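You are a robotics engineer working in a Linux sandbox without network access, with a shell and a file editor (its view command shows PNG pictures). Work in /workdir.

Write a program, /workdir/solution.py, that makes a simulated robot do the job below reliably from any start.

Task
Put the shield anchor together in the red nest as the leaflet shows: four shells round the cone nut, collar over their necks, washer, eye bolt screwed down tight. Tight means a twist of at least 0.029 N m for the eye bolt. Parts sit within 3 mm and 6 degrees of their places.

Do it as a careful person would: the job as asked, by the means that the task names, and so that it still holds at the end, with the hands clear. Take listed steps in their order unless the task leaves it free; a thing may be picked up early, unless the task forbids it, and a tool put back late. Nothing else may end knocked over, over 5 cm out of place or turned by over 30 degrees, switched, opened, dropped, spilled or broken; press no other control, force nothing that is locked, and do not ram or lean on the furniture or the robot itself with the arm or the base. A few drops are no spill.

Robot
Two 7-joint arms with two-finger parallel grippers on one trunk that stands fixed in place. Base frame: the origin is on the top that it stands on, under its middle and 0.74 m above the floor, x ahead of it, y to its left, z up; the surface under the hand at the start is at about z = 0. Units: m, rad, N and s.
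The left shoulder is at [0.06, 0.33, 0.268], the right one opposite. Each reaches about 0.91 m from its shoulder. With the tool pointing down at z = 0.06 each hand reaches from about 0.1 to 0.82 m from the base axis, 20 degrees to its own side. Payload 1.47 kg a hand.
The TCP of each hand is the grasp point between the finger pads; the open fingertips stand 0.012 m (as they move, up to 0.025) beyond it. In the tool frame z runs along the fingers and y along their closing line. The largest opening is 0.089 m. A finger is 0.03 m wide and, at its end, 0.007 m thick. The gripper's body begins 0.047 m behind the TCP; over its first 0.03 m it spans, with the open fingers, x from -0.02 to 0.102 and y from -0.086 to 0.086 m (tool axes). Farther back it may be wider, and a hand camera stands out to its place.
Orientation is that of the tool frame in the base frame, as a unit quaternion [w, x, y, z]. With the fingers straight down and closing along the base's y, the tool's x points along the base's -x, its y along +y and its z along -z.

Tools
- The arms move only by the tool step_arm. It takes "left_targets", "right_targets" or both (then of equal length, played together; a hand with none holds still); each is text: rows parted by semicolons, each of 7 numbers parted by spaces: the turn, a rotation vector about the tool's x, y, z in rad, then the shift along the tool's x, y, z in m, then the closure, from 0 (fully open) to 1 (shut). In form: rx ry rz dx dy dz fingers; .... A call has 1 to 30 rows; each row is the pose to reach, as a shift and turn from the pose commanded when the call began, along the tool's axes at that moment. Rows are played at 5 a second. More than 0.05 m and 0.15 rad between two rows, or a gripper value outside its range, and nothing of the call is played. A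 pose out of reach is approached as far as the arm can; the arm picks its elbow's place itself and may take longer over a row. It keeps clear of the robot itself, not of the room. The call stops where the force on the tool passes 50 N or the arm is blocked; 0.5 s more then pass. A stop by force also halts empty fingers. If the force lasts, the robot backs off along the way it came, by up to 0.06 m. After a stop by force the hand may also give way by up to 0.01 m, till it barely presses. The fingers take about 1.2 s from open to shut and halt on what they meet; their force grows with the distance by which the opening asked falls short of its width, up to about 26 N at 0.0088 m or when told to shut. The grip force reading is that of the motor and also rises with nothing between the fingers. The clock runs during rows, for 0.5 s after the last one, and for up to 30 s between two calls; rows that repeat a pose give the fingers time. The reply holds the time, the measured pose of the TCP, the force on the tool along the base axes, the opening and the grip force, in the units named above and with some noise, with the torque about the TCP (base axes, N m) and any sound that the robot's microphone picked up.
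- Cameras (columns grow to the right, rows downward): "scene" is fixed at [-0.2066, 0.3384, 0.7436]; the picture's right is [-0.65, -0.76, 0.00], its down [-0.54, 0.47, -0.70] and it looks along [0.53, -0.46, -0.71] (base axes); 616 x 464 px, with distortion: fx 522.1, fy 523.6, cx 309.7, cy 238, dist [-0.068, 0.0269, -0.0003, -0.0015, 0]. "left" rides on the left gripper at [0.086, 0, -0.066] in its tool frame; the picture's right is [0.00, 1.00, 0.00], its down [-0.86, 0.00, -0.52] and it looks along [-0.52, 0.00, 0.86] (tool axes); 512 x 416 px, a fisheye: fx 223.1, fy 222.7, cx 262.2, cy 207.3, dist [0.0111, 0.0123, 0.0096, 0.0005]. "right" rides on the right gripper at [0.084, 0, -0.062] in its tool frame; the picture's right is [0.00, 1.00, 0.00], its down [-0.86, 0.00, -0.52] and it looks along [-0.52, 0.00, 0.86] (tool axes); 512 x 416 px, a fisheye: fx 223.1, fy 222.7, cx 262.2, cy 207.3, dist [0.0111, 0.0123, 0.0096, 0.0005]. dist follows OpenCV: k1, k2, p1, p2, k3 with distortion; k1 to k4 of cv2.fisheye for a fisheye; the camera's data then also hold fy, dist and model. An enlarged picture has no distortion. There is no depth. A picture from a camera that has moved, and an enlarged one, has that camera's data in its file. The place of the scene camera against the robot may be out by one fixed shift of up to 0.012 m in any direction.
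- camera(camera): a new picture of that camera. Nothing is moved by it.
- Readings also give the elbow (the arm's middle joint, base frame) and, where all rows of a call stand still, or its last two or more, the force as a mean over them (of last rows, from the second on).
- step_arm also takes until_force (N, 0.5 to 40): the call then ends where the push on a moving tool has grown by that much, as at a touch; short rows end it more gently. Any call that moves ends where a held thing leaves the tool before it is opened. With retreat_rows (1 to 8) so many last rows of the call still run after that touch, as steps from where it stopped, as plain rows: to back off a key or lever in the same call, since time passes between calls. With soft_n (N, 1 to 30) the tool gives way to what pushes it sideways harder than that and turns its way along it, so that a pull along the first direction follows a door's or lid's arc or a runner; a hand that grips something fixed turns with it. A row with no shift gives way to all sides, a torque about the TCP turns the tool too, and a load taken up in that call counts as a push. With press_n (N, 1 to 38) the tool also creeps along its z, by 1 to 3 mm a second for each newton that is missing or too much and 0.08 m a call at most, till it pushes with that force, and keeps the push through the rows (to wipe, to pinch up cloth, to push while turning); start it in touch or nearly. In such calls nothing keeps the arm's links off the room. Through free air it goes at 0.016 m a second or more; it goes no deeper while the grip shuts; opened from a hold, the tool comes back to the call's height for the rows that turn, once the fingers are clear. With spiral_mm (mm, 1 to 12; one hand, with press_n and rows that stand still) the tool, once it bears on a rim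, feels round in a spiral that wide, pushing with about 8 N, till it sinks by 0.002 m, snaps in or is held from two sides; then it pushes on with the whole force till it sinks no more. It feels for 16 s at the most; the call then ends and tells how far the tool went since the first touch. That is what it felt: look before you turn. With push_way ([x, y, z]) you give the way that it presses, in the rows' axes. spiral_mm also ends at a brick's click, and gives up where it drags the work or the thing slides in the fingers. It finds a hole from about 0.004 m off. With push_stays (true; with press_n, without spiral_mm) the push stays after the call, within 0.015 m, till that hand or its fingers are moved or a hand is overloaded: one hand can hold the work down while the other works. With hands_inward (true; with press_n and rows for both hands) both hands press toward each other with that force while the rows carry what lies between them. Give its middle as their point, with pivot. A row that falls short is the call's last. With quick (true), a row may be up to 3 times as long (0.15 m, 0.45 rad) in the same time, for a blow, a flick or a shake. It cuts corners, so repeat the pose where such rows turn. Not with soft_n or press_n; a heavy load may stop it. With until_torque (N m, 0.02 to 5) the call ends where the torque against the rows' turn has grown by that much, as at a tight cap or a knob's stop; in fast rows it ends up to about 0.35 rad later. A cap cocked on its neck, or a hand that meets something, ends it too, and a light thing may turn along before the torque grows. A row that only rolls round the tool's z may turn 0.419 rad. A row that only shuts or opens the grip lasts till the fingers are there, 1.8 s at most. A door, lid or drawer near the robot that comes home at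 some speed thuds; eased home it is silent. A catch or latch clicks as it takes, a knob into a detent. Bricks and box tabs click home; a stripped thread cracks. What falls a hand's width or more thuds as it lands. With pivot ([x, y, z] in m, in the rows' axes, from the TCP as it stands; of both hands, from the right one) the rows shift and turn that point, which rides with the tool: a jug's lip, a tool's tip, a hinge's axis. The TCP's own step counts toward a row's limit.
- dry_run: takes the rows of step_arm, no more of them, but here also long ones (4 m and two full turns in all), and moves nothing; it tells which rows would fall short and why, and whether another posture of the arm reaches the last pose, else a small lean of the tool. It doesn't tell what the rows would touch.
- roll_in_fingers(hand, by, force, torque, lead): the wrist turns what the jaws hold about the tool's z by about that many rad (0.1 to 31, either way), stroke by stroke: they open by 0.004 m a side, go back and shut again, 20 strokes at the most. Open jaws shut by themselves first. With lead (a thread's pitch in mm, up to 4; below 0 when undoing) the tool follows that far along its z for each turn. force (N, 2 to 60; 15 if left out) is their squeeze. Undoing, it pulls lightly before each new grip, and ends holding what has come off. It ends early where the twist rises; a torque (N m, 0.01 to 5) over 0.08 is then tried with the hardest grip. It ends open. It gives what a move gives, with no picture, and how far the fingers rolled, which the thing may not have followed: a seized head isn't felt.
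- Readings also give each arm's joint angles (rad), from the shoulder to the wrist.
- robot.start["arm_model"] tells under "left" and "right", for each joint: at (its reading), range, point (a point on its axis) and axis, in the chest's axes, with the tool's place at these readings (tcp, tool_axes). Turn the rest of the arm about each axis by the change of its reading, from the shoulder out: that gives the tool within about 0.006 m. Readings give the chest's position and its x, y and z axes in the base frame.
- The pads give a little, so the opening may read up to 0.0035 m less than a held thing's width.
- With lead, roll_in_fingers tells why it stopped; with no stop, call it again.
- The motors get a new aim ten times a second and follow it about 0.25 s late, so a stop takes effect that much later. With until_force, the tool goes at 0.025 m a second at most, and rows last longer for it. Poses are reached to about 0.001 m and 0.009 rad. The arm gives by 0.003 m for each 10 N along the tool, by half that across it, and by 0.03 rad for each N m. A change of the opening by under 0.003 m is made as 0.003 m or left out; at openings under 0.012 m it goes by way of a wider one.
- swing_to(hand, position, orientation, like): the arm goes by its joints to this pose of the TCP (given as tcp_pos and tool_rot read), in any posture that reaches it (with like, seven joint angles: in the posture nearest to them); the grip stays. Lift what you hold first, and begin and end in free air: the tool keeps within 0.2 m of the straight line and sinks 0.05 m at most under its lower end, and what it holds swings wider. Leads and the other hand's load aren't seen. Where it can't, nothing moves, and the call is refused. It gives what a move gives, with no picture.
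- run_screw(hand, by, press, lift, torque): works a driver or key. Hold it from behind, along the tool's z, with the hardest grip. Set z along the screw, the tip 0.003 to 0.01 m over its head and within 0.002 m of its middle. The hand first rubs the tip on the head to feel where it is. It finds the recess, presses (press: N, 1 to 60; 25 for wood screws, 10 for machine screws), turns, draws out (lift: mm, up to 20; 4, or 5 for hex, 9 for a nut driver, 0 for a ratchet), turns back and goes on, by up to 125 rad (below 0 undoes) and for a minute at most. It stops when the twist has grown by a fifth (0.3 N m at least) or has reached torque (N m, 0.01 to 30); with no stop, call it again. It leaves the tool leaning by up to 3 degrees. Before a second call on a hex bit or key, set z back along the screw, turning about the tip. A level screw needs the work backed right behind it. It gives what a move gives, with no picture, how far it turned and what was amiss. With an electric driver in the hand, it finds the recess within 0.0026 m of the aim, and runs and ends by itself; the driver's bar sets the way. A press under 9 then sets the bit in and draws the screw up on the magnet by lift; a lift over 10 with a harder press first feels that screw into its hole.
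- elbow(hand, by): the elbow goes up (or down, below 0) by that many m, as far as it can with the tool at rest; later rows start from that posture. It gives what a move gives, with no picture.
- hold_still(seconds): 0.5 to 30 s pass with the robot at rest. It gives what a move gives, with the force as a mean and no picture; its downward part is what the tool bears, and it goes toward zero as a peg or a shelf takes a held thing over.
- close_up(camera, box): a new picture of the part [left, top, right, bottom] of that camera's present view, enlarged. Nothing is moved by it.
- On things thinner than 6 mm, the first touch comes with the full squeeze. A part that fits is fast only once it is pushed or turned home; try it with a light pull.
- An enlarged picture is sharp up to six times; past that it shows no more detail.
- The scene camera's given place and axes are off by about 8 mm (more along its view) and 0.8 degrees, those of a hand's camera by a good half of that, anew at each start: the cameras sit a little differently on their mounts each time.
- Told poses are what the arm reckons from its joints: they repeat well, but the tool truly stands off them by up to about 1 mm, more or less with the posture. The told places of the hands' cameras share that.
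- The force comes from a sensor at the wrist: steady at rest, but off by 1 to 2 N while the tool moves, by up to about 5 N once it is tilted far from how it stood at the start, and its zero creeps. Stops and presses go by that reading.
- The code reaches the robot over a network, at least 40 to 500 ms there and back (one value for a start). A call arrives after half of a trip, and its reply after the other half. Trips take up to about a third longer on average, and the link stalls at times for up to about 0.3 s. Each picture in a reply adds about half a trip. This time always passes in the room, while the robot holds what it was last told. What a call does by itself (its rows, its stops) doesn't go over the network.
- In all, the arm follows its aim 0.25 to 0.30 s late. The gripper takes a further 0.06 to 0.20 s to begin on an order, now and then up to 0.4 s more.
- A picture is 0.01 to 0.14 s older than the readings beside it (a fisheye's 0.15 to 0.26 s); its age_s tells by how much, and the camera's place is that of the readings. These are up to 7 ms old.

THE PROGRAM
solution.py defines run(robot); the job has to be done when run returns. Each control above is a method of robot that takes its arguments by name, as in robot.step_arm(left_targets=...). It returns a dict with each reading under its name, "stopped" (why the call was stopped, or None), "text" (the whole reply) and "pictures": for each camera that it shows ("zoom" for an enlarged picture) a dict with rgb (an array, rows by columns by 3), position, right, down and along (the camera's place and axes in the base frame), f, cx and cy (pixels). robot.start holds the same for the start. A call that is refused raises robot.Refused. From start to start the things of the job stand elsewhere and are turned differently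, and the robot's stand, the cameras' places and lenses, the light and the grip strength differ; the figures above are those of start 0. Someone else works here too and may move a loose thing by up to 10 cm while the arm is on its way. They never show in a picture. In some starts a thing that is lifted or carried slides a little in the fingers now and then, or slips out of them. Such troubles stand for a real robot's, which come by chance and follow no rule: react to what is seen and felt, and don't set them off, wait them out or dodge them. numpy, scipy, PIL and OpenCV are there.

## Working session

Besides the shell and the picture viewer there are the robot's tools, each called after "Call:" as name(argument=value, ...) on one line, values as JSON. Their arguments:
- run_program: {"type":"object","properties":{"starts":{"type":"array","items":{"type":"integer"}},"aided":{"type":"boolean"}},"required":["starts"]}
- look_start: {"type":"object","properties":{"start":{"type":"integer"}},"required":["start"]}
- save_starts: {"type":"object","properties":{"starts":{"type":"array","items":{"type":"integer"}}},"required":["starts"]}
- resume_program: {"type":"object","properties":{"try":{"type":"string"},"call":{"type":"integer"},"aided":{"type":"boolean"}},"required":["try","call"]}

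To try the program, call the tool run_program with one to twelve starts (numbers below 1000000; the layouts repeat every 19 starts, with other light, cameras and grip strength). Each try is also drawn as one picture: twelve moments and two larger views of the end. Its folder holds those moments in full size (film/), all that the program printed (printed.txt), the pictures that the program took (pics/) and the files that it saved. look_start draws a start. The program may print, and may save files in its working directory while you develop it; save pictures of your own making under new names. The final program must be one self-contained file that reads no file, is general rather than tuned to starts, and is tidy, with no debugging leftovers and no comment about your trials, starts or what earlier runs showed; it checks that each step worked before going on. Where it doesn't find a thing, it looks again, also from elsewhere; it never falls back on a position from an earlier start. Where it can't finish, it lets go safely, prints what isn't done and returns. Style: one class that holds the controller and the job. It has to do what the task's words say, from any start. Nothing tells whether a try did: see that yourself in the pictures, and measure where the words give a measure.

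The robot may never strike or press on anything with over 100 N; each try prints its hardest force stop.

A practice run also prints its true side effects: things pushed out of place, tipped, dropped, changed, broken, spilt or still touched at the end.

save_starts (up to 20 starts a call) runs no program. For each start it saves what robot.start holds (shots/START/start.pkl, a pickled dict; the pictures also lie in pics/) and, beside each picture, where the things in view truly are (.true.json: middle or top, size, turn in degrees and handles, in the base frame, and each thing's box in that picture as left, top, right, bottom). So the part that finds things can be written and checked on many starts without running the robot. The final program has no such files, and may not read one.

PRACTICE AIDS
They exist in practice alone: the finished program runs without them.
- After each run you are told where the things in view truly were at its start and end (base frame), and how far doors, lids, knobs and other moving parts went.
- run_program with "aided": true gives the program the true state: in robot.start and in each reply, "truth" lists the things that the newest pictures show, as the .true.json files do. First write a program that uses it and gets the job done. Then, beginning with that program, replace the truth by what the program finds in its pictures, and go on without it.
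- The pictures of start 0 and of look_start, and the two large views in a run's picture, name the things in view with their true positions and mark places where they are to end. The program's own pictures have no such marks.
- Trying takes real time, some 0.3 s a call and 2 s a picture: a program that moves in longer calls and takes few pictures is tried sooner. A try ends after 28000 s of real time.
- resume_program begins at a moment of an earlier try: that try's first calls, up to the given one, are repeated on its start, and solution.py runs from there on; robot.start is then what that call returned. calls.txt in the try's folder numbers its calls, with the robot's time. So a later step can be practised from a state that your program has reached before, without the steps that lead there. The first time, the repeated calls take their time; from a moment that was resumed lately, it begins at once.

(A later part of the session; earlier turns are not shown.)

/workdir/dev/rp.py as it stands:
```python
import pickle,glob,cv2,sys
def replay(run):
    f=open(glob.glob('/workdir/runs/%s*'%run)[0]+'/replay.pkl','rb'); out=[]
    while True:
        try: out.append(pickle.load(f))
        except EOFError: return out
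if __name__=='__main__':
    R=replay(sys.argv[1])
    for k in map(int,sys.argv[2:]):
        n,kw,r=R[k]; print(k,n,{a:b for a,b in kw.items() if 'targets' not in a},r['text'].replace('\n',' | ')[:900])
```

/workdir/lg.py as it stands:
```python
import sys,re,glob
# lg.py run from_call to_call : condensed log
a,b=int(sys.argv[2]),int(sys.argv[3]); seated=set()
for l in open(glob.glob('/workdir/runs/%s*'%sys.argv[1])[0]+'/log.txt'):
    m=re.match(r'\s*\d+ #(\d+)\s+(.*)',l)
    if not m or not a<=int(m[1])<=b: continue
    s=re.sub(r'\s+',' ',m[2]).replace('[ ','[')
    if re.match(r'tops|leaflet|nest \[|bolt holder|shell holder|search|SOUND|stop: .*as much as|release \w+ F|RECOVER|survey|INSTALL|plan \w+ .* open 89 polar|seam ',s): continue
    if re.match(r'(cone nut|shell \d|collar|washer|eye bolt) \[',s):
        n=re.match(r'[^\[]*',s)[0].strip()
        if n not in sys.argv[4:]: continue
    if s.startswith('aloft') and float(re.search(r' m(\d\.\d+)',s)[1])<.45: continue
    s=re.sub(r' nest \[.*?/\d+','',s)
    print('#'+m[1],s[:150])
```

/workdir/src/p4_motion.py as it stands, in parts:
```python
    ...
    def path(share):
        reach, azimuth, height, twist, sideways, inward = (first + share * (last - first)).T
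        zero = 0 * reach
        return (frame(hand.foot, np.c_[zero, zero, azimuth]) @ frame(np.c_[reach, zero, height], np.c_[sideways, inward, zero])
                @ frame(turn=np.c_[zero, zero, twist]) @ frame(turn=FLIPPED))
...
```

```bash
cd /workdir && cat > dev/t_w2.py <<'E'
import sys; sys.path.insert(0,'/workdir/dev')
from rp import replay
import numpy as np
run,h,a,b=sys.argv[1],sys.argv[2],int(sys.argv[3]),int(sys.argv[4])
R=replay(run)
for k in range(a,b+1):
    n,kw,r=R[k]
    if h+'_gripper_width' in r and n=='step_arm': print(k,n,'t%.1f'%r['t'],[x[0] for x in kw if 'targets' in x],np.round(1000*np.array(r[h+'_tcp_pos']),1),'w%.1f'%(1000*r[h+'_gripper_width']),'ff',r[h+'_finger_force'],r[h+'_wrist_force'],r.get('stopped') or '', [v for q,v in r.items() if 'sound' in q])
E
python dev/t_w2.py 026_start9 right 648 668; echo; python dev/t_w2.py 026_start16 right 798 815;  echo; python dev/t_w2.py 026_start16 left 718 731; echo; python dev/t_w2.py 026_start7 left 408 440; python lg.py 026_start9 655 690;  python lg.py 026_start16 805 830
```

```text
648 step_arm t1131.3 ['r'] [242.6 104.2  29.8] w32.0 ff 0.1 [0.0, -0.2, 1.5]  []
649 step_arm t1132.8 ['r'] [243.3 104.6  28.4] w32.0 ff 0.2 [-0.2, -0.2, 1.8] stopped in row 5 (right hand): the force on the tool changed by as much as was asked; the commanded pose now lies on the row's line, as far along as the tool got []
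650 step_arm t1133.9 ['r'] [243.  104.8  29.5] w32.0 ff 0.1 [0.3, -0.1, 1.3]  []
651 step_arm t1134.9 ['r'] [243.3 104.7  28.4] w32.0 ff 0.0 [0.0, 0.2, 1.5]  []
652 step_arm t1135.9 ['r'] [243.1 104.7  29.1] w32.0 ff 0.2 [0.0, -0.1, 1.0]  []
653 step_arm t1137.5 ['r'] [243.1 104.7  29. ] w17.2 ff 26.9 [0.1, 0.2, 1.3]  []
654 step_arm t1139.7 ['r'] [232.3 101.9  62.9] w17.2 ff 27.1 [-0.3, 0.1, 1.0]  []
655 step_arm t1141.3 ['r'] [205.2  97.9 144.8] w17.2 ff 26.7 [0.1, 0.4, 1.0]  []
657 step_arm t1146.2 ['r'] [371.   49.2 199.9] w17.2 ff 27.0 [-0.2, 0.1, 1.2]  []
658 step_arm t1147.0 ['r'] [369.1  50.2 199.7] w17.2 ff 26.8 [-0.5, 0.4, 1.3]  []
660 step_arm t1153.1 ['r'] [ 459.2 -182.1  171.6] w17.2 ff 27.0 [0.3, 0.2, 1.0]  []
661 step_arm t1156.1 ['r'] [ 449.9 -299.8  156.6] w17.2 ff 26.9 [-0.2, 0.1, 1.0]  []
662 step_arm t1160.7 ['r'] [ 449.6 -299.4   79.3] w17.2 ff 27.2 [0.2, 0.2, 1.0]  []
663 step_arm t1164.3 ['r'] [ 449.7 -300.1   29.1] w17.2 ff 27.1 [0.0, 0.0, 1.6] stopped in row 14 (right hand): the force on the tool changed by as much as was asked; the commanded pose now lies on the row's line, as far along as the tool got []
664 step_arm t1165.7 ['r'] [ 449.7 -300.1   29.1] w25.7 ff 0.1 [0.0, 0.3, 1.5]  []
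665 step_arm t1167.3 ['r'] [ 450.7 -319.7   86.3] w25.7 ff 0.0 [-0.1, 0.2, 1.6]  []
666 step_arm t1170.1 ['r'] [ 280.4 -409.6  310.4] w88.8 ff 0.2 [-0.1, 0.1, 1.6]  []
668 step_arm t1176.2 ['l'] [ 280.2 -410.1  309.5] w88.8 ff 0.1 [0.0, 0.5, 1.3]  []

798 step_arm t1764.1 ['r'] [309.9  16.5  27. ] w32.8 ff 0.1 [0.6, 0.8, 0.4]  []
799 step_arm t1765.9 ['r'] [310.1  15.9  24.9] w32.8 ff 0.1 [0.8, 0.8, 1.7] stopped in row 4 (right hand): the force on the tool changed by as much as was asked; the commanded pose now lies on the row's line, as far along as the tool got []
800 step_arm t1767.2 ['r'] [309.4  16.1  25.9] w32.8 ff 0.2 [0.6, 1.1, 0.6]  []
801 step_arm t1768.6 ['r'] [309.5  16.1  25.9] w32.8 ff 0.1 [0.5, 1.0, 0.5]  []
802 step_arm t1769.9 ['r'] [310.9  15.9  25. ] w32.8 ff 0.0 [0.4, 1.0, 1.1]  []
803 step_arm t1771.6 ['r'] [311.3  16.   25.5] w17.3 ff 28.1 [1.1, 0.9, 2.0]  []
804 step_arm t1774.1 ['r'] [311.   15.1  59.8] w17.3 ff 27.8 [0.5, 0.7, -0.1]  []
805 step_arm t1775.8 ['r'] [309.4  13.  145.2] w17.3 ff 27.9 [0.5, 0.7, -0.5]  []
807 step_arm t1779.2 ['r'] [343.4  34.2 177.5] w0.0 ff 22.6 [0.6, 1.0, 0.4] stopped in row 10 (right hand): the held thing left the tool; the commanded pose is now the measured one []
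808 step_arm t1781.1 ['r'] [343.5  34.2 177.7] w24.8 ff 0.1 [0.7, 1.2, 0.5]  []
809 step_arm t1783.2 ['r'] [353.1 -30.2 229. ] w24.8 ff 0.1 [0.5, 1.1, 0.8]  []
810 step_arm t1789.3 ['r'] [ 324.2 -369.   295.7] w88.7 ff 0.0 [1.4, 1.0, 0.1]  []
811 step_arm t1791.4 ['r'] [ 280.1 -410.7  309.8] w88.7 ff 0.2 [0.9, 1.2, 0.4]  []
813 step_arm t1797.7 ['l'] [ 279.7 -410.3  310.3] w88.7 ff 0.1 [0.4, 0.9, 0.5]  []
814 step_arm t1801.7 ['l'] [ 279.7 -410.3  310.3] w88.7 ff 0.1 [0.4, 0.8, 0.5]  []
815 step_arm t1806.6 ['r'] [ 320.6 -274.7  309.2] w88.7 ff 0.2 [0.6, 0.7, 0.2]  []

718 step_arm t1579.9 ['l'] [258.6 166.   27.5] w32.4 ff 0.1 [0.0, -0.2, 0.1]  []
719 step_arm t1581.3 ['l'] [257.7 167.   27.5] w32.4 ff 0.1 [0.1, -0.3, 0.1]  []
720 step_arm t1582.6 ['l'] [258.5 166.   27.6] w32.4 ff 0.1 [-0.2, -0.1, -0.1]  []
721 step_arm t1584.6 ['l'] [258.6 166.2  25.5] w32.4 ff 0.0 [-0.1, -0.3, 0.1] stopped in row 5 (left hand): the force on the tool changed by as much as was asked; the commanded pose now lies on the row's line, as far along as the tool got []
722 step_arm t1585.9 ['l'] [258.5 166.3  26.4] w32.4 ff 0.0 [-0.3, -0.3, 0.1]  []
723 step_arm t1587.6 ['l'] [258.5 166.7  26.1] w17.3 ff 28.0 [-0.2, -0.3, 0.0]  []
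724 step_arm t1590.1 ['l'] [258.  166.7  61.4] w17.3 ff 28.0 [-0.1, -0.2, -0.6]  []
725 step_arm t1591.9 ['l'] [258.2 169.4 145.2] w16.7 ff 28.3 [-0.3, -0.4, -0.7]  []
727 step_arm t1598.7 ['l'] [292.5  71.5 195.1] w16.7 ff 27.9 [-0.2, 0.0, -0.6]  []
728 step_arm t1602.6 ['l'] [299.5   0.9 154.6] w16.7 ff 28.0 [-0.4, -0.3, -0.4]  []
729 step_arm t1607.6 ['l'] [ 3.004e+02 -2.000e-01  7.710e+01] w16.7 ff 27.8 [-0.1, -0.6, -0.6]  []
730 step_arm t1611.5 ['l'] [299.9  -0.3  26.2] w6.5 ff 27.5 [-0.1, -0.5, -0.7] stopped in row 14 (left hand): the force on the tool changed by as much as was asked; the commanded pose now lies on the row's line, as far along as the tool got []
731 step_arm t1613.2 ['l'] [299.8  -0.3  26.2] w24.8 ff 0.1 [-0.1, -0.5, -0.6]  []

408 step_arm t661.9 ['l'] [461.  304.8  26.5] w31.9 ff 0.1 [0.0, 0.0, -1.1]  []
409 step_arm t663.3 ['l'] [461.4 304.3  25. ] w31.9 ff 0.0 [-0.1, 0.2, -0.9] stopped in row 4 (left hand): the force on the tool changed by as much as was asked; the commanded pose now lies on the row's line, as far along as the tool got []
410 step_arm t664.3 ['l'] [461.5 304.5  26.3] w31.9 ff 0.0 [0.0, 0.1, -0.9]  []
411 step_arm t665.3 ['l'] [461.3 304.6  25.1] w31.9 ff 0.0 [0.0, -0.3, -0.5]  []
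412 step_arm t666.3 ['l'] [461.9 303.1  26.1] w31.9 ff 0.0 [0.2, 0.1, -0.9]  []
413 step_arm t667.9 ['l'] [461.9 303.1  26.1] w16.8 ff 28.2 [0.1, 0.1, -0.7]  []
414 step_arm t670.1 ['l'] [461.6 303.8  61.3] w16.8 ff 27.9 [0.3, 0.0, -1.2]  []
415 step_arm t671.6 ['l'] [462.1 306.1 144.8] w16.8 ff 28.3 [0.3, -0.2, -1.5]  []
417 step_arm t676.5 ['l'] [350.7 -20.7 216.4] w16.8 ff 27.8 [1.0, -0.9, -1.5]  []
418 step_arm t678.0 ['l'] [319.9 -50.5 200. ] w16.8 ff 27.7 [0.7, -1.0, -1.1]  []
420 step_arm t682.5 ['r'] [319.9 -50.3 200. ] w16.8 ff 28.6 [0.7, -0.8, -1.0]  []
425 step_arm t684.9 ['r'] [319.9 -50.3 200. ] w16.8 ff 28.1 [0.9, -0.9, -0.9]  []
426 step_arm t685.9 ['r'] [319.9 -50.4 200. ] w16.8 ff 28.4 [0.8, -0.9, -1.0]  []
427 step_arm t686.9 ['r'] [319.9 -50.4 200. ] w16.8 ff 27.5 [0.7, -0.9, -0.9]  []
428 step_arm t688.9 ['r'] [319.9 -50.3 200. ] w16.8 ff 27.6 [0.7, -0.9, -1.0]  []
429 step_arm t690.5 ['r'] [319.9 -50.3 200. ] w16.8 ff 27.8 [0.6, -0.9, -1.0]  []
433 step_arm t692.9 ['r'] [319.9 -50.3 200. ] w16.8 ff 28.3 [0.7, -0.9, -1.1]  []
434 step_arm t693.9 ['r'] [319.9 -50.3 200. ] w16.8 ff 27.3 [0.7, -0.8, -1.1]  []
435 step_arm t694.9 ['r'] [319.9 -50.3 200. ] w16.8 ff 27.7 [0.7, -0.9, -1.1]  []
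436 step_arm t696.1 ['r'] [319.9 -50.3 200. ] w16.8 ff 28.1 [0.7, -0.9, -1.1]  []
437 step_arm t697.7 ['r'] [320.2 -49.3 200.2] w16.8 ff 27.7 [1.7, 0.5, -1.5]  []
438 step_arm t699.1 ['l'] [320.  -50.  199.4] w24.9 ff 0.0 [0.8, -0.8, -0.6]  []
439 step_arm t701.2 ['l'] [360.9  52.6 199.4] w24.9 ff 0.1 [0.3, -0.9, -0.6]  []
440 step_arm t706.8 ['l'] [359.2 314.7 270.3] w88.7 ff 0.1 [0.4, -0.1, -0.6]  []
#655 took shell 4 side right w17.2
#656 plan right cost 1.13 gap 30.0 elbow 307 wrist 0.48 open 0 polar [447.4 38.4 200. 73.3 86.2 -25.8]
#658 TROUBLE in choose : no hand has a clear way there 
#658 PUT DOWN
#659 plan right cost 0.72 gap 30.0 elbow 349 wrist 0.60 open 0 polar [391.2 4.4 27.5 -90. 18.3 0. ]
#663 touched; to go [0.3 0.1 -4.6] tcp z 29.1
#663 release right [446.8 -259.3 -4.6] tilt(4.1 -85.9 +0) hd-86 m0.87/0 F [0. 0. 1.6]
#805 took shell 3 side right w17.3
#806 plan right cost 0.88 gap 30.0 elbow 321 wrist 0.63 open 0 polar [422.5 39.9 200. 57.5 75.9 -48.3]
#807 stop: stopped in row 10 (right hand): the held thing left the tool; the commanded pose is now the measured one
#807 TROUBLE in play : the shell 3 slipped out of the right hand 
```

```bash
cd /workdir && python lg.py 026_start2 0 3000 "shell 4" | awk '/DROPPING shell 4/{p=1} p' | cut -c1-170 | head -70; tail -30 runs/026_start2/printed.txt | cut -c1-200
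```

```text
Trying again, since the shell 3 slipped out of the left hand.
Trying again, since the fingers met something on the way to the shell 4.
Trying again, since no hand has a clear way there.
Trying again, since the shell 4 is not to be seen.
Trying again, since no hand has a clear way there.
Trying again, since the shell 4 is not to be seen.
Trying again, since the shell 4 is not where it was.
Trying again, since the shell 4 is not to be seen.
Trying again, since no hand has a clear way there.
Stopped, since the shell 4 gives trouble again and again. Not done: put in the shell 4, put in the collar, put in the washer, put in the eye bolt, screw the eye bolt down tight
t=1883 real=3402 cpu=565
```

View /workdir/runs/026_start2/film.png

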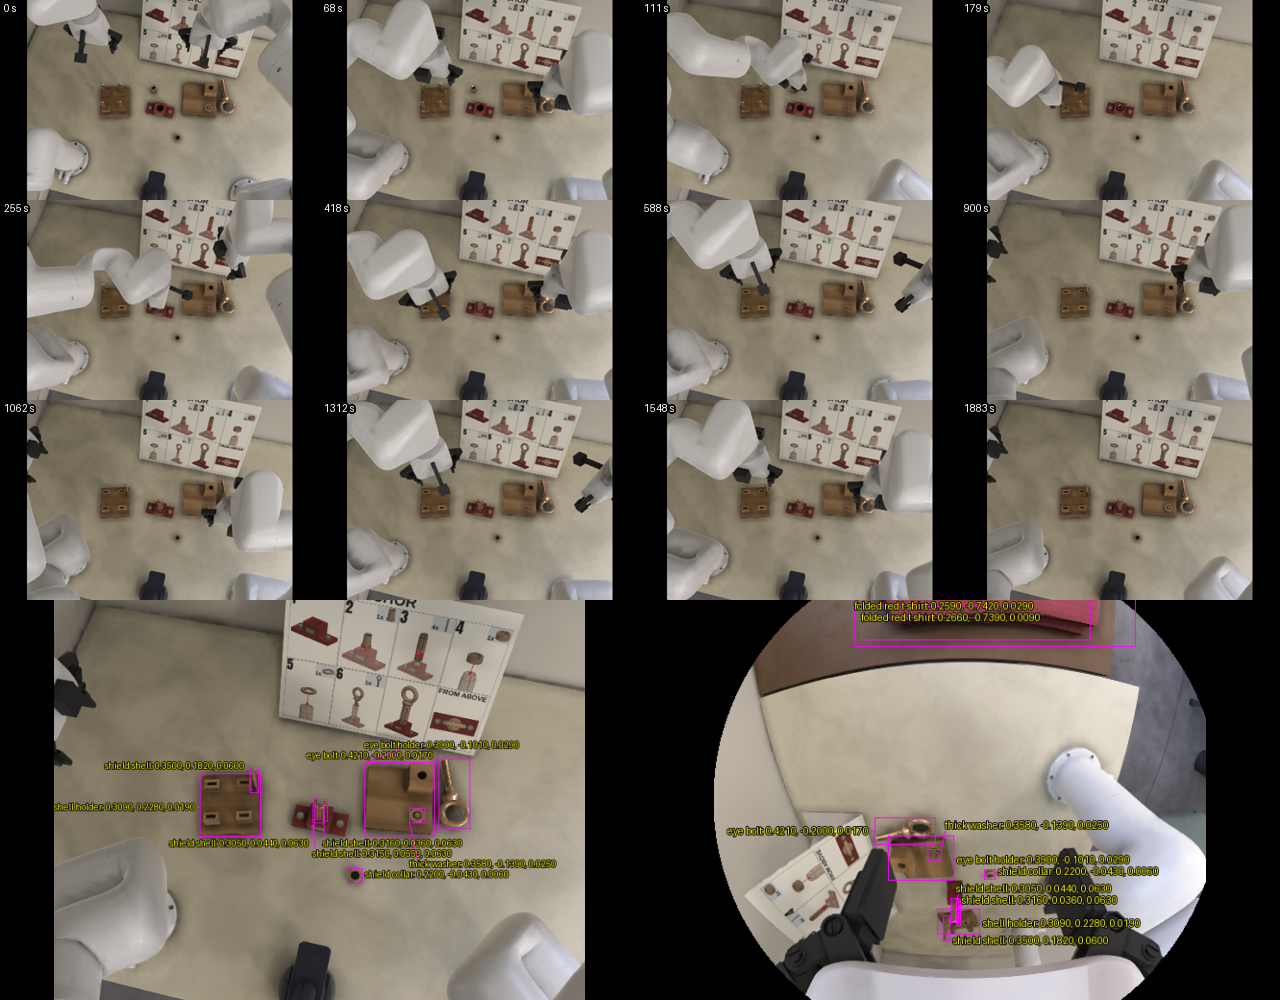

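```bash
cd /workdir && grep -n "DROPP" runs/026_start2/log.txt;  python lg.py 026_start2 190 3000 "shell 4" "shell 3" | cut -c1-170 | grep -v "aloft BOLT" | head -90
```

```text
70:  305 #173 DROPPING shell 3 [355.1 175.  170.4] tilt(-0.6 0.1 +1) hd116 m0.83/0
#255 shell 3 [360.1 209. 13.8] tilt(-0.3 0.3 +1) hd-166 m0.62/0
#255 shell 4 [360.1 209.7 13.9] tilt(-0.2 0.0 +1) hd-164 m0.70/0
#258 plan right cost 2.19 gap 5.1 elbow 304 wrist 0.75 open 20 top polar [612.3 61.6 126.4 42.8 9.3 -10.4]
#262 locate shell 3 [358.8 206.7 13.8] tilt(0.3 0.5 +1) hd-166 m0.79/86 [24]
#263 plan right cost 2.20 gap 4.4 elbow 237 wrist 1.00 open 20 top polar [609.5 61.5 123.5 42.8 0. 0.6]
#266 locate shell 3 [359. 205.9 13.7] tilt(0.1 1.1 +1) hd-166 m0.76/133 [25]
#267 plan right cost 1.44 gap 4.4 elbow 189 wrist 1.11 open 20 top polar [609.7 61.5 123.4 42.6 -0.5 1. ]
#274 locate shell 3 [359.2 205.7 13.8] tilt(0.1 0.9 +1) hd-166 m0.87/80 [26]
#281 took shell 3 top right w4.7
#282 plan right cost 0.23 gap 30.0 elbow 272 wrist 0.84 open 0 polar [462.1 56.4 136.3 -56.2 -0. 0. ]
#289 sight shell 3 [318. 59.3 61.9] tilt(-0.9 0.4 +1) hd91 m0.84/314 slid [-1.6 -2.4 1.4 -1.1 0.8 0.5] [27]
#297 release right [314.6 45.1 28.3] tilt(0.1 -0.4 +1) hd90 m0.84/314 F [0.5 0.1 -0.4]
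#302 sight shell 3 [315.5 44.5 17.7] tilt(-0.1 0.2 +1) hd91 m0.75/407 [28]
#306 plan left cost 1.36 gap 30.0 elbow 222 wrist 0.91 open 20 top polar [316.1 -22.8 123.5 128.7 0.1 -0.2]
#309 locate shell 4 [352. 170.9 15.2] tilt(-1.0 6.3 +1) hd-178 m0.49/236 [29]
#310 plan left cost 1.78 gap 30.0 elbow 243 wrist 0.88 open 20 top polar [317.7 -27.6 124. 119.7 -5.1 -3.8]
#313 locate shell 4 [350. 157.7 15.9] tilt(-0.8 8.9 +1) hd166 m0.49/291 [30]
#314 plan left cost 1.20 gap 30.0 elbow 259 wrist 0.85 open 20 top polar [319.3 -28.7 123.8 104.9 -7.4 -5. ]
#317 locate shell 4 [346.9 155.6 15.7] tilt(1.5 11.0 +1) hd165 m0.54/266 [31]
#318 plan left cost 0.63 gap 30.0 elbow 264 wrist 0.87 open 20 top polar [319.5 -28.3 123.1 103.2 -10.4 -3.9]
#323 touched; to go [-0.1 -1. -9.7] tcp z 132.8
#323 TROUBLE in take : the fingers met something on the way to the shell 4 
#367 aloft SHELL nest 6 [429.5 -31.2 -9. ] tilt(-83.1 -6.9 +0) hd-173 m0.64/442 [36]
#367 shell 3 [315.5 44.5 17.7] tilt(-0.1 0.2 +1) hd91 m0.75/407
#367 shell 4 [429.5 -31.2 -9. ] tilt(-83.1 -6.9 +0) hd-173 m0.64/0
#369 TROUBLE in choose : no hand has a clear way there 
#411 aloft SHELL nest 6 [336.6 -44.8 -8.5] tilt(79.2 10.4 +0) hd10 m0.46/375 [41]
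#483 aloft SHELL bolt holder 6 [509.7 -176.7 14.9] tilt(-0.9 85.4 +0) hd91 m0.48/1094 [42]
#483 TROUBLE in survey : the shell 4 is not to be seen 
#563 aloft SHELL nest 6 [338.8 -38.8 -8. ] tilt(83.4 6.6 +0) hd7 m0.56/459 [47]
#563 aloft SHELL bolt holder 5 [522.1 -212.6 15.7] tilt(-14.8 68.7 +0) hd105 m0.56/644 [48]
#563 shell 3 [315.5 44.5 17.7] tilt(-0.1 0.2 +1) hd91 m0.75/407
#563 shell 4 [338.8 -38.8 -8. ] tilt(83.4 6.6 +0) hd7 m0.56/0
#567 TROUBLE in choose : no hand has a clear way there 
#609 aloft SHELL bolt holder 6 [508.1 -175.3 15.5] tilt(-0.5 87.0 +0) hd91 m0.45/1097 
#609 aloft SHELL shell holder 4 [394. 209.1 13.1] tilt(-14.9 74.9 +0) hd105 m0.48/728 [53]
#681 aloft SHELL bolt holder 6 [509.7 -174.7 12.6] tilt(-4.2 72.5 +0) hd94 m0.48/1104 [54]
#681 TROUBLE in survey : the shell 4 is not to be seen 
#725 aloft SHELL shell holder 4 [394.1 208.3 13.8] tilt(-14.5 75.0 +0) hd105 m0.47/723 [59]
#760 aloft SHELL bolt holder 5 [521.1 -210.6 16.8] tilt(-13.3 71.2 +0) hd104 m0.56/660 [60]
#760 shell 3 [315.5 44.5 17.7] tilt(-0.1 0.2 +1) hd91 m0.75/407
#760 shell 4 [521.1 -210.6 16.8] tilt(-13.3 71.2 +0) hd104 m0.56/0
#765 plan right cost 5.64 gap 3.6 elbow 329 wrist 0.49 open 22 any polar [463.3 21.3 44.2 -96.4 27.4 -30.4]
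#768 locate shell 4 [526.3 -204.1 22.1] tilt(-2.1 81.5 +0) hd92 m0.48/261 [61]
#769 plan right cost 5.42 gap 2.2 elbow 335 wrist 0.30 open 15 side polar [474.2 19.9 42.9 75. 16.5 -35.9]
#773 locate shell 4 [521.9 -192. 24. ] tilt(-2.4 84.3 +0) hd92 m0.48/252 [62]
#774 plan right cost 10.77 gap 3.6 elbow 343 wrist 0.22 open 22 any polar [495.5 27.1 47.4 -123.3 -36.4 -6.5]
#778 TROUBLE in locate : the shell 4 is not where it was [63]
#857 aloft SHELL bolt holder 5 [520.6 -211.7 17.2] tilt(-12.1 72.8 +0) hd102 m0.54/661 [68]
#896 aloft SHELL bolt holder 6 [509.9 -116.7 15.6] tilt(-0.2 -89.8 +0) hd-90 m0.50/1075 [70]
#896 TROUBLE in survey : the shell 4 is not to be seen 
#941 aloft SHELL bolt holder 6 [501. -86.2 29. ] tilt(5.2 -79.2 +0) hd-85 m0.47/1039 [75]
#976 aloft SHELL nest 6 [341.1 -44.6 -2.4] tilt(84.0 6.0 +0) hd6 m0.57/333 [76]
#976 aloft SHELL bolt holder 5 [519.5 -218.2 1.3] tilt(-14.8 68.4 +0) hd105 m0.56/666 [77]
#976 shell 3 [315.5 44.5 17.7] tilt(-0.1 0.2 +1) hd91 m0.75/407
#976 shell 4 [341.1 -44.6 -2.4] tilt(84.0 6.0 +0) hd6 m0.57/0
#979 TROUBLE in choose : no hand has a clear way there 
#979 TROUBLE in persist : the shell 4 gives trouble again and again 
```

```bash
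cd /workdir && grep -n "DROPP" runs/026_start7/log.txt;  python lg.py 026_start7 620 3000 "washer" "eye bolt" | cut -c1-170 | grep -v "aloft BOLT" | head -150
```

```text
94:  397 #238 DROPPING shell 3 [392.9 342.   96.1] tilt(-0.5 -0.1 +1) hd-154 m0.87/0
133:  557 #345 DROPPING shell 4 [419.5 284.3  58.9] tilt(-0.3 -0.1 +1) hd-152 m0.81/0
188:  775 #489 DROPPING collar [252.  115.4 170.5] tilt(-0.8 3.2 +1) hd-33 m0.52/0
242: 1019 #631 DROPPING washer [256.4 -53.5 174.9] tilt(-0.0 0.5 +1) hd-103 m0.86/0
#623 locate washer [255.8 -53.3 23. ] tilt(0.2 -0.3 +1) hd-104 m0.95/109 [58]
#630 took washer top left w27.5
#631 DROPPING washer [256.4 -53.5 174.9] tilt(-0.0 0.5 +1) hd-103 m0.86/0
#633 TROUBLE in play : the washer slipped out of the left hand 
#675 aloft WASHER bolt holder 6 [271.8 -31.6 13.6] tilt(0.7 1.0 +1) hd155 m0.92/615 [60]
#675 washer [271.8 -31.6 13.6] tilt(0.7 1.0 +1) hd155 m0.92/0
#675 eye bolt [177.3 22.3 17.5] tilt(31.9 -58.1 +0) hd-58 m0.59/0
#678 plan left cost 2.88 gap 3.1 elbow 322 wrist 0.75 open 45 top polar [419. -59.8 43.4 -84.9 17.1 1.2]
#681 locate washer [270.7 -33.5 13.5] tilt(-0.5 0.2 +1) hd157 m0.96/100 [61]
#682 plan left cost 3.42 gap 3.1 elbow 277 wrist 0.78 open 45 top polar [420.1 -60.2 43.8 -82.8 18.5 1.9]
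#688 locate washer [270.9 -33. 13.5] tilt(-0.6 -0.2 +1) hd156 m0.92/82 [62]
#692 touched; to go [0. 0.7 -1.2] tcp z 41.2
#697 TROUBLE in take : the fingers did not shut on the washer 
#738 aloft WASHER bolt holder 6 [272.6 -32. 13.6] tilt(0.7 1.0 +1) hd112 m0.94/626 [64]
#738 washer [272.6 -32. 13.6] tilt(0.7 1.0 +1) hd112 m0.94/0
#738 eye bolt [176.3 22.9 17.6] tilt(31.8 -58.2 +0) hd-58 m0.57/0
#741 plan left cost 3.07 gap 3.9 elbow 270 wrist 0.49 open 45 top polar [419.2 -59.8 43.9 81.6 17. -3.3]
#743 locate washer [272.4 -32.8 13.6] tilt(0.9 2.4 +1) hd111 m0.94/102 [65]
#744 plan left cost 4.36 gap 2.6 elbow 255 wrist 0.61 open 45 top polar [419.7 -59.8 43.9 95.9 16.3 0.2]
#746 locate washer [272.5 -32.6 13.6] tilt(1.2 2.7 +1) hd111 m0.96/95 [66]
#747 plan left cost 3.61 gap 2.5 elbow 236 wrist 0.61 open 45 top polar [419.6 -59.8 43.9 96.1 15.8 0.2]
#753 locate washer [271.8 -33.7 13.5] tilt(1.0 2.6 +1) hd111 m0.95/86 [67]
#757 touched; to go [0.3 0.2 -1.6] tcp z 41.6
#762 TROUBLE in take : the fingers did not shut on the washer 
#802 aloft WASHER bolt holder 6 [284.2 -45. 13.9] tilt(-0.4 -0.1 +1) hd87 m0.90/681 [69]
#802 washer [284.2 -45. 13.9] tilt(-0.4 -0.1 +1) hd87 m0.90/0
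#802 eye bolt [176.4 23.1 17.4] tilt(31.8 -58.2 +0) hd-58 m0.56/0
#805 plan left cost 2.03 gap 3.8 elbow 298 wrist 0.58 open 45 top polar [436.8 -59.2 40.1 40.7 0.3 -0.1]
#807 locate washer [284.5 -46.3 13.9] tilt(-0.0 0.0 +1) hd85 m0.92/84 [70]
#808 plan left cost 2.13 gap 4.2 elbow 285 wrist 0.59 open 45 top polar [438.1 -59.2 40.5 39.5 0. -0. ]
#812 TROUBLE in locate : the washer is not where it was [71]
#852 aloft WASHER nest 6 [343.4 69.9 5.6] tilt(-85.0 -0.1 +0) hd-180 m0.55/530 [73]
#852 aloft WASHER bolt holder 6 [284.2 -45.2 14. ] tilt(-0.2 0.1 +1) hd77 m0.92/680 [74]
#852 washer [284.2 -45.2 14. ] tilt(-0.2 0.1 +1) hd77 m0.92/0
#852 eye bolt [176.2 22.9 17.5] tilt(31.8 -58.2 +0) hd-58 m0.54/0
#855 plan right cost 2.08 gap 3.9 elbow 301 wrist 0.46 open 45 top polar [362.5 51.8 40.2 -64.9 -0.2 -0.1]
#857 locate washer [283.1 -44.6 14.1] tilt(0.4 -0.4 +1) hd77 m0.92/85 [75]
#858 plan right cost 2.00 gap 3.8 elbow 298 wrist 0.46 open 45 top polar [362.3 51.9 40.2 -64.8 0.5 -0. ]
#864 locate washer [285.3 -44.7 14.1] tilt(0.4 0.2 +1) hd75 m0.67/12 [76]
#867 touched; to go [0. -0.4 -1.7] tcp z 37.9
#873 took washer top right w27.5
#874 plan right cost 0.21 gap 30.0 elbow 299 wrist 0.85 open 0 polar [497.9 59. 135.9 -74. -0. 0. ]
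#880 sight washer [315.7 97.4 135.6] tilt(-0.6 0.9 +1) hd75 m0.85/113 slid [1.4 1.9 -1.1 -0.8 0.9 -0. ] [77]
#884 release right [315.1 96.7 110.9] tilt(-0.1 0.1 +1) hd75 m0.85/113 F [-0.3 -0.4 3.1]
#889 sight washer [315.2 96.7 111.4] tilt(-0.2 -0.2 +1) hd76 m0.83/315 [78]
#893 plan left cost 0.31 gap 30.0 elbow 362 wrist 0.48 open 30 side polar [306.9 -69.2 33.9 11. -14.7 -2.9]
#896 locate eye bolt [178. 19.7 17.4] tilt(32.3 -57.7 +0) hd-58 m0.65/185 [79]
#897 plan left cost 0.26 gap 30.0 elbow 362 wrist 0.48 open 30 side polar [310.6 -69.2 33.9 11.5 -14.3 -2.8]
#903 locate eye bolt [177.5 20.2 17.4] tilt(32.1 -57.8 +0) hd-58 m0.84/174 [80]
#910 took eye bolt side left w14.8
#911 plan left cost 0.88 gap 30.0 elbow 362 wrist 0.82 open 0 polar [422.5 -39.9 200. -57.5 -75.9 -48.3]
#913 plan right cost 0.36 gap 16.0 elbow 300 wrist 1.26 open 27 top polar [406.6 40.7 281.4 -33. -0. 0.2]
#917 locate eye bolt [368.6 -63.1 221.4] tilt(1.2 0.0 +1) hd6 m0.79/302 [81]
#918 plan right cost 0.34 gap 15.6 elbow 301 wrist 1.28 open 27 top polar [409. 40.7 282.3 -35.2 0.8 0.9]
#926 locate eye bolt [368.5 -63.1 220.6] tilt(1.3 -0.3 +1) hd5 m0.76/263 [82]
#931 release left [368.3 -62.3 220.3] tilt(1.2 -0.1 +1) hd5 m0.54/0 F [-0.6 1.6 -4.8]
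#933 took eye bolt top right w12.5
#936 plan right cost 0.30 gap 30.0 elbow 301 wrist 1.01 open 0 polar [497.7 59.2 186.5 -44.3 -0. 0. ]
#943 sight eye bolt [314.1 97.7 214.8] tilt(-1.1 -0.2 +1) hd15 m0.82/378 slid [-0.4 1.1 -1.2 -0.2 -1.2 -0.2] [83]
#948 release right [314.7 96.8 127.3] tilt(0.2 0.3 +1) hd15 m0.82/378 F [0.2 -0.1 -2. ]
#954 sight eye bolt [314.9 96.7 127.7] tilt(0.0 -0.1 +1) hd16 m0.77/361 [84]
#958 plan left cost 0.22 gap 30.0 elbow 330 wrist 1.00 open 75 polar [345.5 -42.5 186.6 58. -0. -0. ]
#962 sight eye bolt [316.7 95.7 128.1] tilt(-0.1 0.1 +1) hd15 m0.87/238 [85]
#962 GAP 11.98
#966 sight eye bolt [316.7 95.4 128.2] tilt(-0.1 0.3 +1) hd15 m0.86/236 [86]
#966 GAP 12.22
#994 turned 1170 (2.0,) {} twist -0.01 F [0.3 0.7 -0.7]
#997 sight eye bolt [316.5 94.6 120.9] tilt(0.4 -0.3 +1) hd-76 m0.84/224 [87]
#997 GAP 5.49
#1025 turned 1079 (2.0,) {} twist -0.01 F [-0.3 0.4 -0.5]
#1028 sight eye bolt [315.9 94.4 115.6] tilt(0.4 -0.4 +1) hd-75 m0.82/230 [88]
#1028 GAP 0.48
#1032 turned 26 () {'press': 12} twist 0.12 F [0.1 0.8 -0.8]
#1036 turned 26 () {'press': 12} twist 0.13 F [0. 0.5 -1.2]
#1040 turned 26 () {'press': 12} twist 0.18 F [-0.1 0.6 -0.9]
#1048 SEAMS 33.2 [89]
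#1052 turned 123 () {} twist -0.01 F [0.5 0.5 -0.9]
#1060 SEAMS 0.9 [90]
#1063 sight eye bolt [315.8 96.3 116.2] tilt(-0.1 -0.0 +1) hd-94 m0.77/261 [91]
#1063 GAP 1.39
#1063 TROUBLE in screw_down : the eye bolt stands over its seat 
#1066 plan left cost 0.22 gap 30.0 elbow 360 wrist 0.97 open 75 polar [346.5 -42.4 175.2 -52. -0. 0. ]
#1071 sight eye bolt [316. 94.1 115.2] tilt(0.0 -0.8 +1) hd-95 m0.80/242 [92]
#1071 GAP 0.60
#1075 sight eye bolt [316. 94.1 115.3] tilt(0.3 -0.7 +1) hd-95 m0.84/229 [93]
#1075 GAP 0.82
#1087 turned 237 (2.0,) {} twist 0.0 F [0.1 0.6 -0.8]
#1090 sight eye bolt [316.7 95.8 115.6] tilt(0.5 0.3 +1) hd28 m0.82/223 [94]
#1090 GAP 0.45
#1094 turned 26 () {'press': 12} twist 0.06999999999999999 F [0.3 0.5 -0.8]
#1098 turned 26 () {'press': 12} twist 0.12000000000000001 F [0.3 0.3 -0.7]
#1102 turned 26 () {'press': 12} twist 0.08 F [0.4 0.4 -0.6]
#1110 SEAMS -43.1 [95]
#1114 turned 46 () {} twist -0.019999999999999997 F [0.4 0.1 -1.2]
#1122 SEAMS 0.2 [96]
#1125 sight eye bolt [315.2 97. 116.1] tilt(-0.2 -0.2 +1) hd-95 m0.77/259 [97]
#1125 GAP 1.27
#1125 TROUBLE in screw_down : the eye bolt stands over its seat 
#1129 plan right cost 0.23 gap 30.0 elbow 311 wrist 0.98 open 75 polar [497.5 59.1 175. 25.5 -0. -0. ]
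#1135 sight eye bolt [313.8 96.8 115.3] tilt(-0.7 -0.5 +1) hd-96 m0.65/382 [98]
#1135 GAP 0.56
#1140 sight eye bolt [313.8 96.8 115.4] tilt(-1.1 -0.6 +1) hd-97 m0.65/371 [99]
#1140 GAP 0.93
#1148 turned 258 (2.0,) {} twist 0.05 F [-0.1 0.4 -0.5]
#1152 sight eye bolt [315.2 96.4 115.3] tilt(-1.0 -0.1 +1) hd4 m0.75/343 [100]
#1152 GAP 0.16
#1156 turned 26 () {'press': 12} twist 0.16 F [0. 0.4 -0.2]
#1160 turned 26 () {'press': 12} twist 0.08 F [0. 0.4 -0.2]
#1164 turned 26 () {'press': 12} twist 0.06999999999999999 F [-0.3 0.4 -0.3]
#1172 SEAMS 25.5 [101]
#1176 turned 25 () {} twist -0.019999999999999997 F [-0.3 0.4 -0.4]
#1184 SEAMS -1.3 [102]
#1188 sight eye bolt [315.3 95.4 114.3] tilt(-1.3 -0.3 +1) hd81 m0.74/442 [103]
#1188 GAP -1.02
```

```bash
cd /workdir && cat runs/02[0-9]_*/log.txt | grep -o "took .*" | sed 's/shell [0-9]/shell/; s/ left//; s/ right//' | awk '{w=$NF; $NF=""; a[$0]=a[$0]" "substr(w,2)} END{for(k in a) print k, a[k]}' | cut -c1-500; grep -n "DROPP" runs/026_start14/log.txt;  python lg.py 026_start14 0 3000 "washer" | awk '/DROPPING washer/{p=1} p' | cut -c1-170 | grep -v "aloft BOLT" | head -50
```

```text
took shell any   17.1 17.3
took shell side   16.8 17.3 17.2 16.8 17.2
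took eye bolt side   14.8 15.2 14.8 14.7 15.2 15.2 15.1 15.1 15.1 15.1 15.2 15.1 15.2 15.2 15.1 15.2 15.2 15.1 15.2 15.2 15.2 14.8 15.2 15.2 15.2 15.1 14.8
took collar bottom   26.4 26.4 26.4 26.1
took cone nut top   19.2 19.1 19.2 19.1 19.6 19.5 19.2 19.2 19.1 18.7 19.2 19.2 19.2 19.1 19.2 19.2 19.1 19.2 19.2 18.7 18.9 19.5 18.9 19.2 18.9 19.1 19.6 19.1 19.1 18.8 18.7 18.4 19.2 19.2 19.5 19.2 18.9 19.1 19.1
took shell top   4.8 4.7 4.7 4.7 4.7 4.7 4.7 4.7 4.7 4.8 4.8 4.8 4.8 4.8 4.8 4.8 4.8 4.8 4.8 4.8 4.8 4.8 4.8 4.8 4.8 4.8 4.8 4.8 4.8 4.9 4.9 4.9 4.9 4.7 4.7 4.7 4.7 4.7 4.7 4.7 4.7 4.8 4.8 4.8 4.8 4.8 4.8 4.8 4.8 4.9 4.9 4.9 4.9 4.8 4.8 4.8 4.8 4.8 4.8 4.8 4.8 4.9 4.9 4.9 4.9 4.8 4.8 4.8 4.8 4.7 4.7 4.7 4.7 4.9 4.9 4.9 4.9 4.8 4.8 4.8 4.8 4.7 4.7 4.7 4.7 4.8 4.8 4.8 4.8 4.8 4.8 4.8 4.8 4.8 5.0 5.0 5.0 5.0 4.8 4.8 4.8 4.8 4.8 4.9 4.9 4.9 4.9 4.8 4.8 4.8 4.8 4.9 4.9 4.9 4.9 4.9 4.8 4.8 4.8 4.8 4.7
took cone nut side   25.5 25.7 25.7 25.2 25.5 24.4 25.6 26.0
took eye bolt top   12.3 12.4 12.4 12.4 12.4 12.5 12.2 12.5 12.4 12.4 12.5 12.6 12.5 12.5 12.4 12.4 12.4 12.5 12.4 12.5 12.4 12.4 12.4 12.5 12.5
took cone nut bottom   25.5
took collar top   26.3 26.0 26.5 26.0 25.9 26.4 26.4 26.4 26.3 26.5 26.4 26.0 26.4 26.6 26.4 26.4 26.4 26.4 26.4 25.9 26.4 26.5 26.4 26.4 26.0 26.4 26.4 26.5 26.1 26.4
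took washer top   30.0 29.7 29.6 30.1 29.6 29.1 29.6 27.7 29.9 29.9 30.0 29.9 29.6 30.1 27.5 30.0 29.5 30.1 29.6 29.7 29.7 30.0 29.6 30.0 27.6 27.6 29.9 27.5 27.5
95:  407 #261 DROPPING collar [327.1  19.1 170.6] tilt(0.4 -0.6 +1) hd-3 m0.72/0
139:  585 #374 DROPPING washer [ 272.  -141.7  149.7] tilt(0.6 0.3 +1) hd-107 m0.89/0
#374 DROPPING washer [272. -141.7 149.7] tilt(0.6 0.3 +1) hd-107 m0.89/0
#376 TROUBLE in play : the washer slipped out of the left hand 
#418 aloft WASHER nest 6 [288.3 64.2 2.4] tilt(77.1 -0.4 +0) hd-0 m0.49/526 [37]
#418 aloft WASHER bolt holder 6 [281.2 -99. 13.3] tilt(-0.4 0.5 +1) hd24 m0.95/649 [38]
#418 washer [281.2 -99. 13.3] tilt(-0.4 0.5 +1) hd24 m0.95/0
#421 plan left cost 2.34 gap 3.8 elbow 305 wrist 0.64 open 45 top polar [482.4 -62.7 39.9 -18.2 0.1 -0.6]
#424 locate washer [281.7 -99.7 13.4] tilt(0.1 -0.3 +1) hd25 m0.97/78 [39]
#425 plan left cost 2.67 gap 4.2 elbow 264 wrist 0.66 open 45 top polar [483.7 -62.7 40.5 -17. 0.1 0.3]
#431 locate washer [281.7 -99. 13.4] tilt(0.4 -1.2 +1) hd26 m0.91/78 [40]
#434 touched; to go [-0.8 0.3 -1.1] tcp z 37.6
#440 took washer top left w27.6
#441 plan left cost 0.16 gap 30.0 elbow 321 wrist 0.86 open 0 polar [310.5 -48.5 136.9 78.5 -0. -0. ]
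#447 sight washer [264.2 98.1 137.2] tilt(-0.0 -0.6 +1) hd137 m0.89/101 slid [1.2 -0.6 0.3 -0.5 -0.4 1.5] [41]
#451 release left [266.9 97.5 111.3] tilt(-0.2 0.4 +1) hd135 m0.89/101 F [-0.6 0.5 4.1]
#456 sight washer [266.4 97.4 110.6] tilt(-0.7 -0.2 +1) hd133 m0.81/309 [42]
#459 plan left cost 0.59 gap 23.1 elbow 397 wrist 0.71 open 30 side polar [221.1 -60.8 38.1 -49.7 14. 11.8]
#462 locate eye bolt [161.5 114. 17.7] tilt(-20.5 -69.5 +0) hd-110 m0.77/180 [43]
#463 plan left cost 0.56 gap 20.0 elbow 395 wrist 0.71 open 30 side polar [225. -61. 38. -49.6 13.2 12.3]
#469 locate eye bolt [162.7 115.2 17.6] tilt(-20.7 -69.3 +0) hd-111 m0.68/170 [44]
#476 took eye bolt side left w15.2
#477 plan left cost 0.88 gap 30.0 elbow 408 wrist 0.79 open 0 polar [409.4 -42.7 200. -69. -84. -32.3]
#478 TROUBLE in choose : no hand has a clear way there 
#479 plan left cost 0.88 gap 30.0 elbow 313 wrist 1.51 open 0 polar [385.4 -44.7 200. -52.7 -71.6 -54.5]
#480 TROUBLE in choose : no hand has a clear way there 
#481 plan left cost 0.90 gap 30.0 elbow 272 wrist 1.61 open 0 polar [371.3 -35.9 200. -75.8 -87.3 -22.1]
#482 TROUBLE in choose : no hand has a clear way there 
#482 PUT DOWN
#483 plan left cost 1.91 gap 30.0 elbow 383 wrist 0.63 open 0 polar [391.2 -4.4 36. 90. -18.3 -0. ]
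#487 touched; to go [-0.1 -0.8 -9.3] tcp z 42.3
#487 release left [451.6 321.8 23.8] tilt(4.4 85.6 +0) hd86 m0.64/0 F [-0.2 0.3 -3.1]
#526 washer [266.4 97.4 110.6] tilt(-0.7 -0.2 +1) hd133 m0.81/309
#529 plan left cost 0.44 gap 30.0 elbow 365 wrist 0.79 open 30 side polar [396.3 -3.8 35.6 89.7 -4.4 12.1]
#531 locate eye bolt [450.5 324. 17. ] tilt(4.2 81.2 +0) hd86 m0.68/186 [46]
#532 plan left cost 0.62 gap 30.0 elbow 370 wrist 0.84 open 30 side polar [394. -3.6 36.2 88.4 -7.4 14.2]
#539 locate eye bolt [450.7 323.8 17. ] tilt(4.0 81.2 +0) hd86 m0.84/174 [47]
#546 took eye bolt side left w15.2
#547 plan left cost 0.90 gap 30.0 elbow 445 wrist 1.09 open 0 polar [384.6 -24.2 200. -87.5 -89.9 -3.9]
#550 plan right cost 0.42 gap 16.2 elbow 324 wrist 1.26 open 27 top polar [491.6 51.8 281.7 76.2 0.1 -0.1]
#555 locate eye bolt [363.5 57.6 219.8] tilt(0.2 -0.5 +1) hd-47 m0.80/331 [48]
#556 plan right cost 0.54 gap 15.6 elbow 284 wrist 1.26 open 27 top polar [492. 51.9 280.8 81.4 0.5 -0.2]
#564 locate eye bolt [363.4 57.1 219.9] tilt(0.2 -0.2 +1) hd-47 m0.85/254 [49]
#569 release left [363.1 56.8 219.9] tilt(0.2 -0.3 +1) hd-47 m0.56/0 F [-1.3 -0.1 -3.1]
#571 took eye bolt top right w12.4
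#575 plan right cost 0.29 gap 30.0 elbow 285 wrist 0.98 open 0 polar [474.4 64.3 185.8 -49.4 -0. 0. ]
#582 sight eye bolt [264.1 98.4 216.7] tilt(0.2 -0.1 +1) hd-165 m0.84/353 slid [1.8 -1.5 0. 0. -0. -0.1] [50]
#587 release right [264.7 97.2 127.2] tilt(-0.2 -0.1 +1) hd-165 m0.84/353 F [-0.5 -1.1 2. ]
#593 sight eye bolt [264.3 96.8 127.1] tilt(0.4 -0.1 +1) hd-165 m0.81/354 [51]
#598 plan right cost 0.22 gap 30.0 elbow 293 wrist 0.99 open 75 polar [473.2 64.4 186. -49.5 -0. 0. ]
#604 sight eye bolt [264.4 97.3 127.3] tilt(0.3 -0.1 +1) hd-165 m0.75/354 [52]
#604 GAP 12.01
```

```bash
cd /workdir && grep -n "DROPP" runs/026_start3/log.txt;  python lg.py 026_start3 0 3000 "eye bolt" | awk '/DROPPING eye/{p=1} p' | cut -c1-170 | head -30; grep -n "aloft BOLT" runs/026_start3/log.txt | tail -30 | cut -c1-150; grep -n "search BOLT" runs/026_start3/log.txt | tail -10 | cut -c1-150
```

```text
29:  123 #57 DROPPING cone nut [370.6   6.3 124.5] tilt(-0.1 0.5 +1) hd1 m0.83/0
73:  314 #162 DROPPING shell 1 [356.2 143.7 169.8] tilt(0.1 -0.1 +1) hd179 m0.77/0
179:  863 #469 DROPPING washer [ 253.1 -227.2  124.9] tilt(-0.4 0.3 +1) hd-74 m0.87/0
227: 1102 #595 DROPPING eye bolt [312.6 -56.6 221.4] tilt(0.9 -2.2 +1) hd-151 m0.60/0
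#595 DROPPING eye bolt [312.6 -56.6 221.4] tilt(0.9 -2.2 +1) hd-151 m0.60/0
#597 TROUBLE in play : the eye bolt slipped out of the left hand 
#711 TROUBLE in survey : the eye bolt is not to be seen 
#825 TROUBLE in survey : the eye bolt is not to be seen 
#941 TROUBLE in survey : the eye bolt is not to be seen 
#1055 TROUBLE in survey : the eye bolt is not to be seen 
#1170 TROUBLE in survey : the eye bolt is not to be seen 
#1284 TROUBLE in survey : the eye bolt is not to be seen 
#1393 TROUBLE in survey : the eye bolt is not to be seen 
#1393 TROUBLE in persist : the eye bolt gives trouble again and again 
279: 1958 #1055    aloft BOLT nest 6 [427.6 143.6  55.2] tilt(74.8 -0.8 +0) hd-1 m0.22/460 
280: 1958 #1055    aloft BOLT bolt holder 5 [ 274.1 -185.3   28. ] tilt(-74.7 -15.1 +0) hd-165 m0.15/982 
281: 1958 #1055    aloft BOLT shell holder 6 [431.3 142.2  59.5] tilt(79.3 -1.8 +0) hd-2 m0.18/1218 
286: 2037 #1097    aloft BOLT nest 6 [303.2 -49.   15.9] tilt(88.1 -1.8 +0) hd-2 m0.14/1090 
287: 2037 #1097    aloft BOLT bolt holder 5 [303.4 -49.6  22.3] tilt(88.6 0.7 +0) hd1 m0.21/896 
288: 2037 #1097    aloft BOLT shell holder 6 [492.5 140.8  67. ] tilt(68.5 -1.4 +0) hd-2 m0.20/994 
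289: 2117 #1133    aloft BOLT nest 6 [428.3 136.9  55. ] tilt(78.0 -7.1 +0) hd-7 m0.17/706 
290: 2117 #1133    aloft BOLT bolt holder 4 [ 285.2 -109.1   22. ] tilt(-12.9 77.1 +0) hd103 m0.16/769 
291: 2117 #1133    aloft BOLT shell holder 4 [432.4 157.3  42.6] tilt(81.0 7.4 +0) hd7 m0.13/715 
292: 2181 #1170    aloft BOLT nest 6 [428.6 139.   51.7] tilt(76.5 -3.6 +0) hd-4 m0.20/476 
293: 2181 #1170    aloft BOLT bolt holder 5 [ 272.5 -185.8   28.8] tilt(-73.5 -14.3 +0) hd-166 m0.16/962 
294: 2181 #1170    aloft BOLT shell holder 6 [338.  135.2  47.1] tilt(-89.1 -0.9 +0) hd-179 m0.18/1134 
299: 2265 #1211    aloft BOLT nest 6 [303.4 -51.2  21.7] tilt(87.7 -2.2 +0) hd-2 m0.16/1073 
300: 2265 #1211    aloft BOLT bolt holder 4 [ 299.4 -105.3   19.8] tilt(-21.8 68.2 +0) hd112 m0.18/560 
301: 2265 #1211    aloft BOLT shell holder 6 [339.4 196.7  29.4] tilt(-83.1 -3.6 +0) hd-176 m0.19/1068 
302: 2348 #1245    aloft BOLT nest 6 [433.7 144.6  50.3] tilt(77.9 -1.9 +0) hd-2 m0.17/638 
303: 2348 #1245    aloft BOLT bolt holder 4 [ 272.9 -114.1   23.1] tilt(-6.6 81.3 +0) hd97 m0.14/778 
304: 2348 #1245    aloft BOLT shell holder 4 [420.4 139.1  83.1] tilt(60.7 -5.0 +0) hd-6 m0.21/716 
305: 2414 #1284    aloft BOLT nest 6 [429.1 150.7  51.2] tilt(78.4 4.0 +0) hd4 m0.20/395 
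306: 2414 #1284    aloft BOLT bolt holder 5 [ 335.  -139.9   26.3] tilt(61.8 27.9 +0) hd28 m0.14/947 
307: 2414 #1284    aloft BOLT shell holder 6 [341.4 137.2  48.2] tilt(-82.0 -3.7 +0) hd-176 m0.20/1094 
312: 2496 #1323    aloft BOLT nest 6 [304.  -48.1  16.9] tilt(87.0 -0.2 +0) hd-0 m0.14/1074 
313: 2496 #1323    aloft BOLT bolt holder 5 [302.2 -44.9  11. ] tilt(84.9 3.1 +0) hd3 m0.16/913 
314: 2496 #1323    aloft BOLT shell holder 6 [491.  146.7  72.6] tilt(68.8 0.9 +0) hd1 m0.19/884 
315: 2571 #1356    aloft BOLT nest 6 [422.1 146.4  81.3] tilt(61.7 1.0 +0) hd1 m0.20/493 
316: 2571 #1356    aloft BOLT bolt holder 4 [318.6 -58.9  26.6] tilt(89.0 0.5 +0) hd0 m0.16/776 
317: 2571 #1356    aloft BOLT shell holder 3 [431.9 156.3  52.6] tilt(73.2 6.5 +0) hd7 m0.14/509 
318: 2634 #1393    aloft BOLT nest 6 [429.3 147.9  46.3] tilt(83.7 3.3 +0) hd3 m0.22/420 
319: 2634 #1393    aloft BOLT bolt holder 5 [ 338.9 -128.8   18.4] tilt(56.2 33.4 +0) hd34 m0.11/969 
320: 2634 #1393    aloft BOLT shell holder 6 [339.7 134.6  48.5] tilt(-82.7 -5.3 +0) hd-175 m0.19/1108 
9:   59 #37    search BOLT [ 435.  -211.5   17.5] tilt(1.0 -89.0 +0) hd-89 m0.54/210 M1.21 [3]
39:  183 #106    search BOLT [ 435.  -211.5   17.4] tilt(1.0 -89.0 +0) hd-89 m0.55/211 M1.22 [10]
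83:  376 #211    search BOLT [ 435.1 -211.5   17.5] tilt(1.0 -89.0 +0) hd-89 m0.58/210 M1.24 [22]
186:  925 #513    search BOLT [ 434.9 -211.7   17.6] tilt(1.5 -87.1 +0) hd-88 m0.60/209 M1.24 [52]
```

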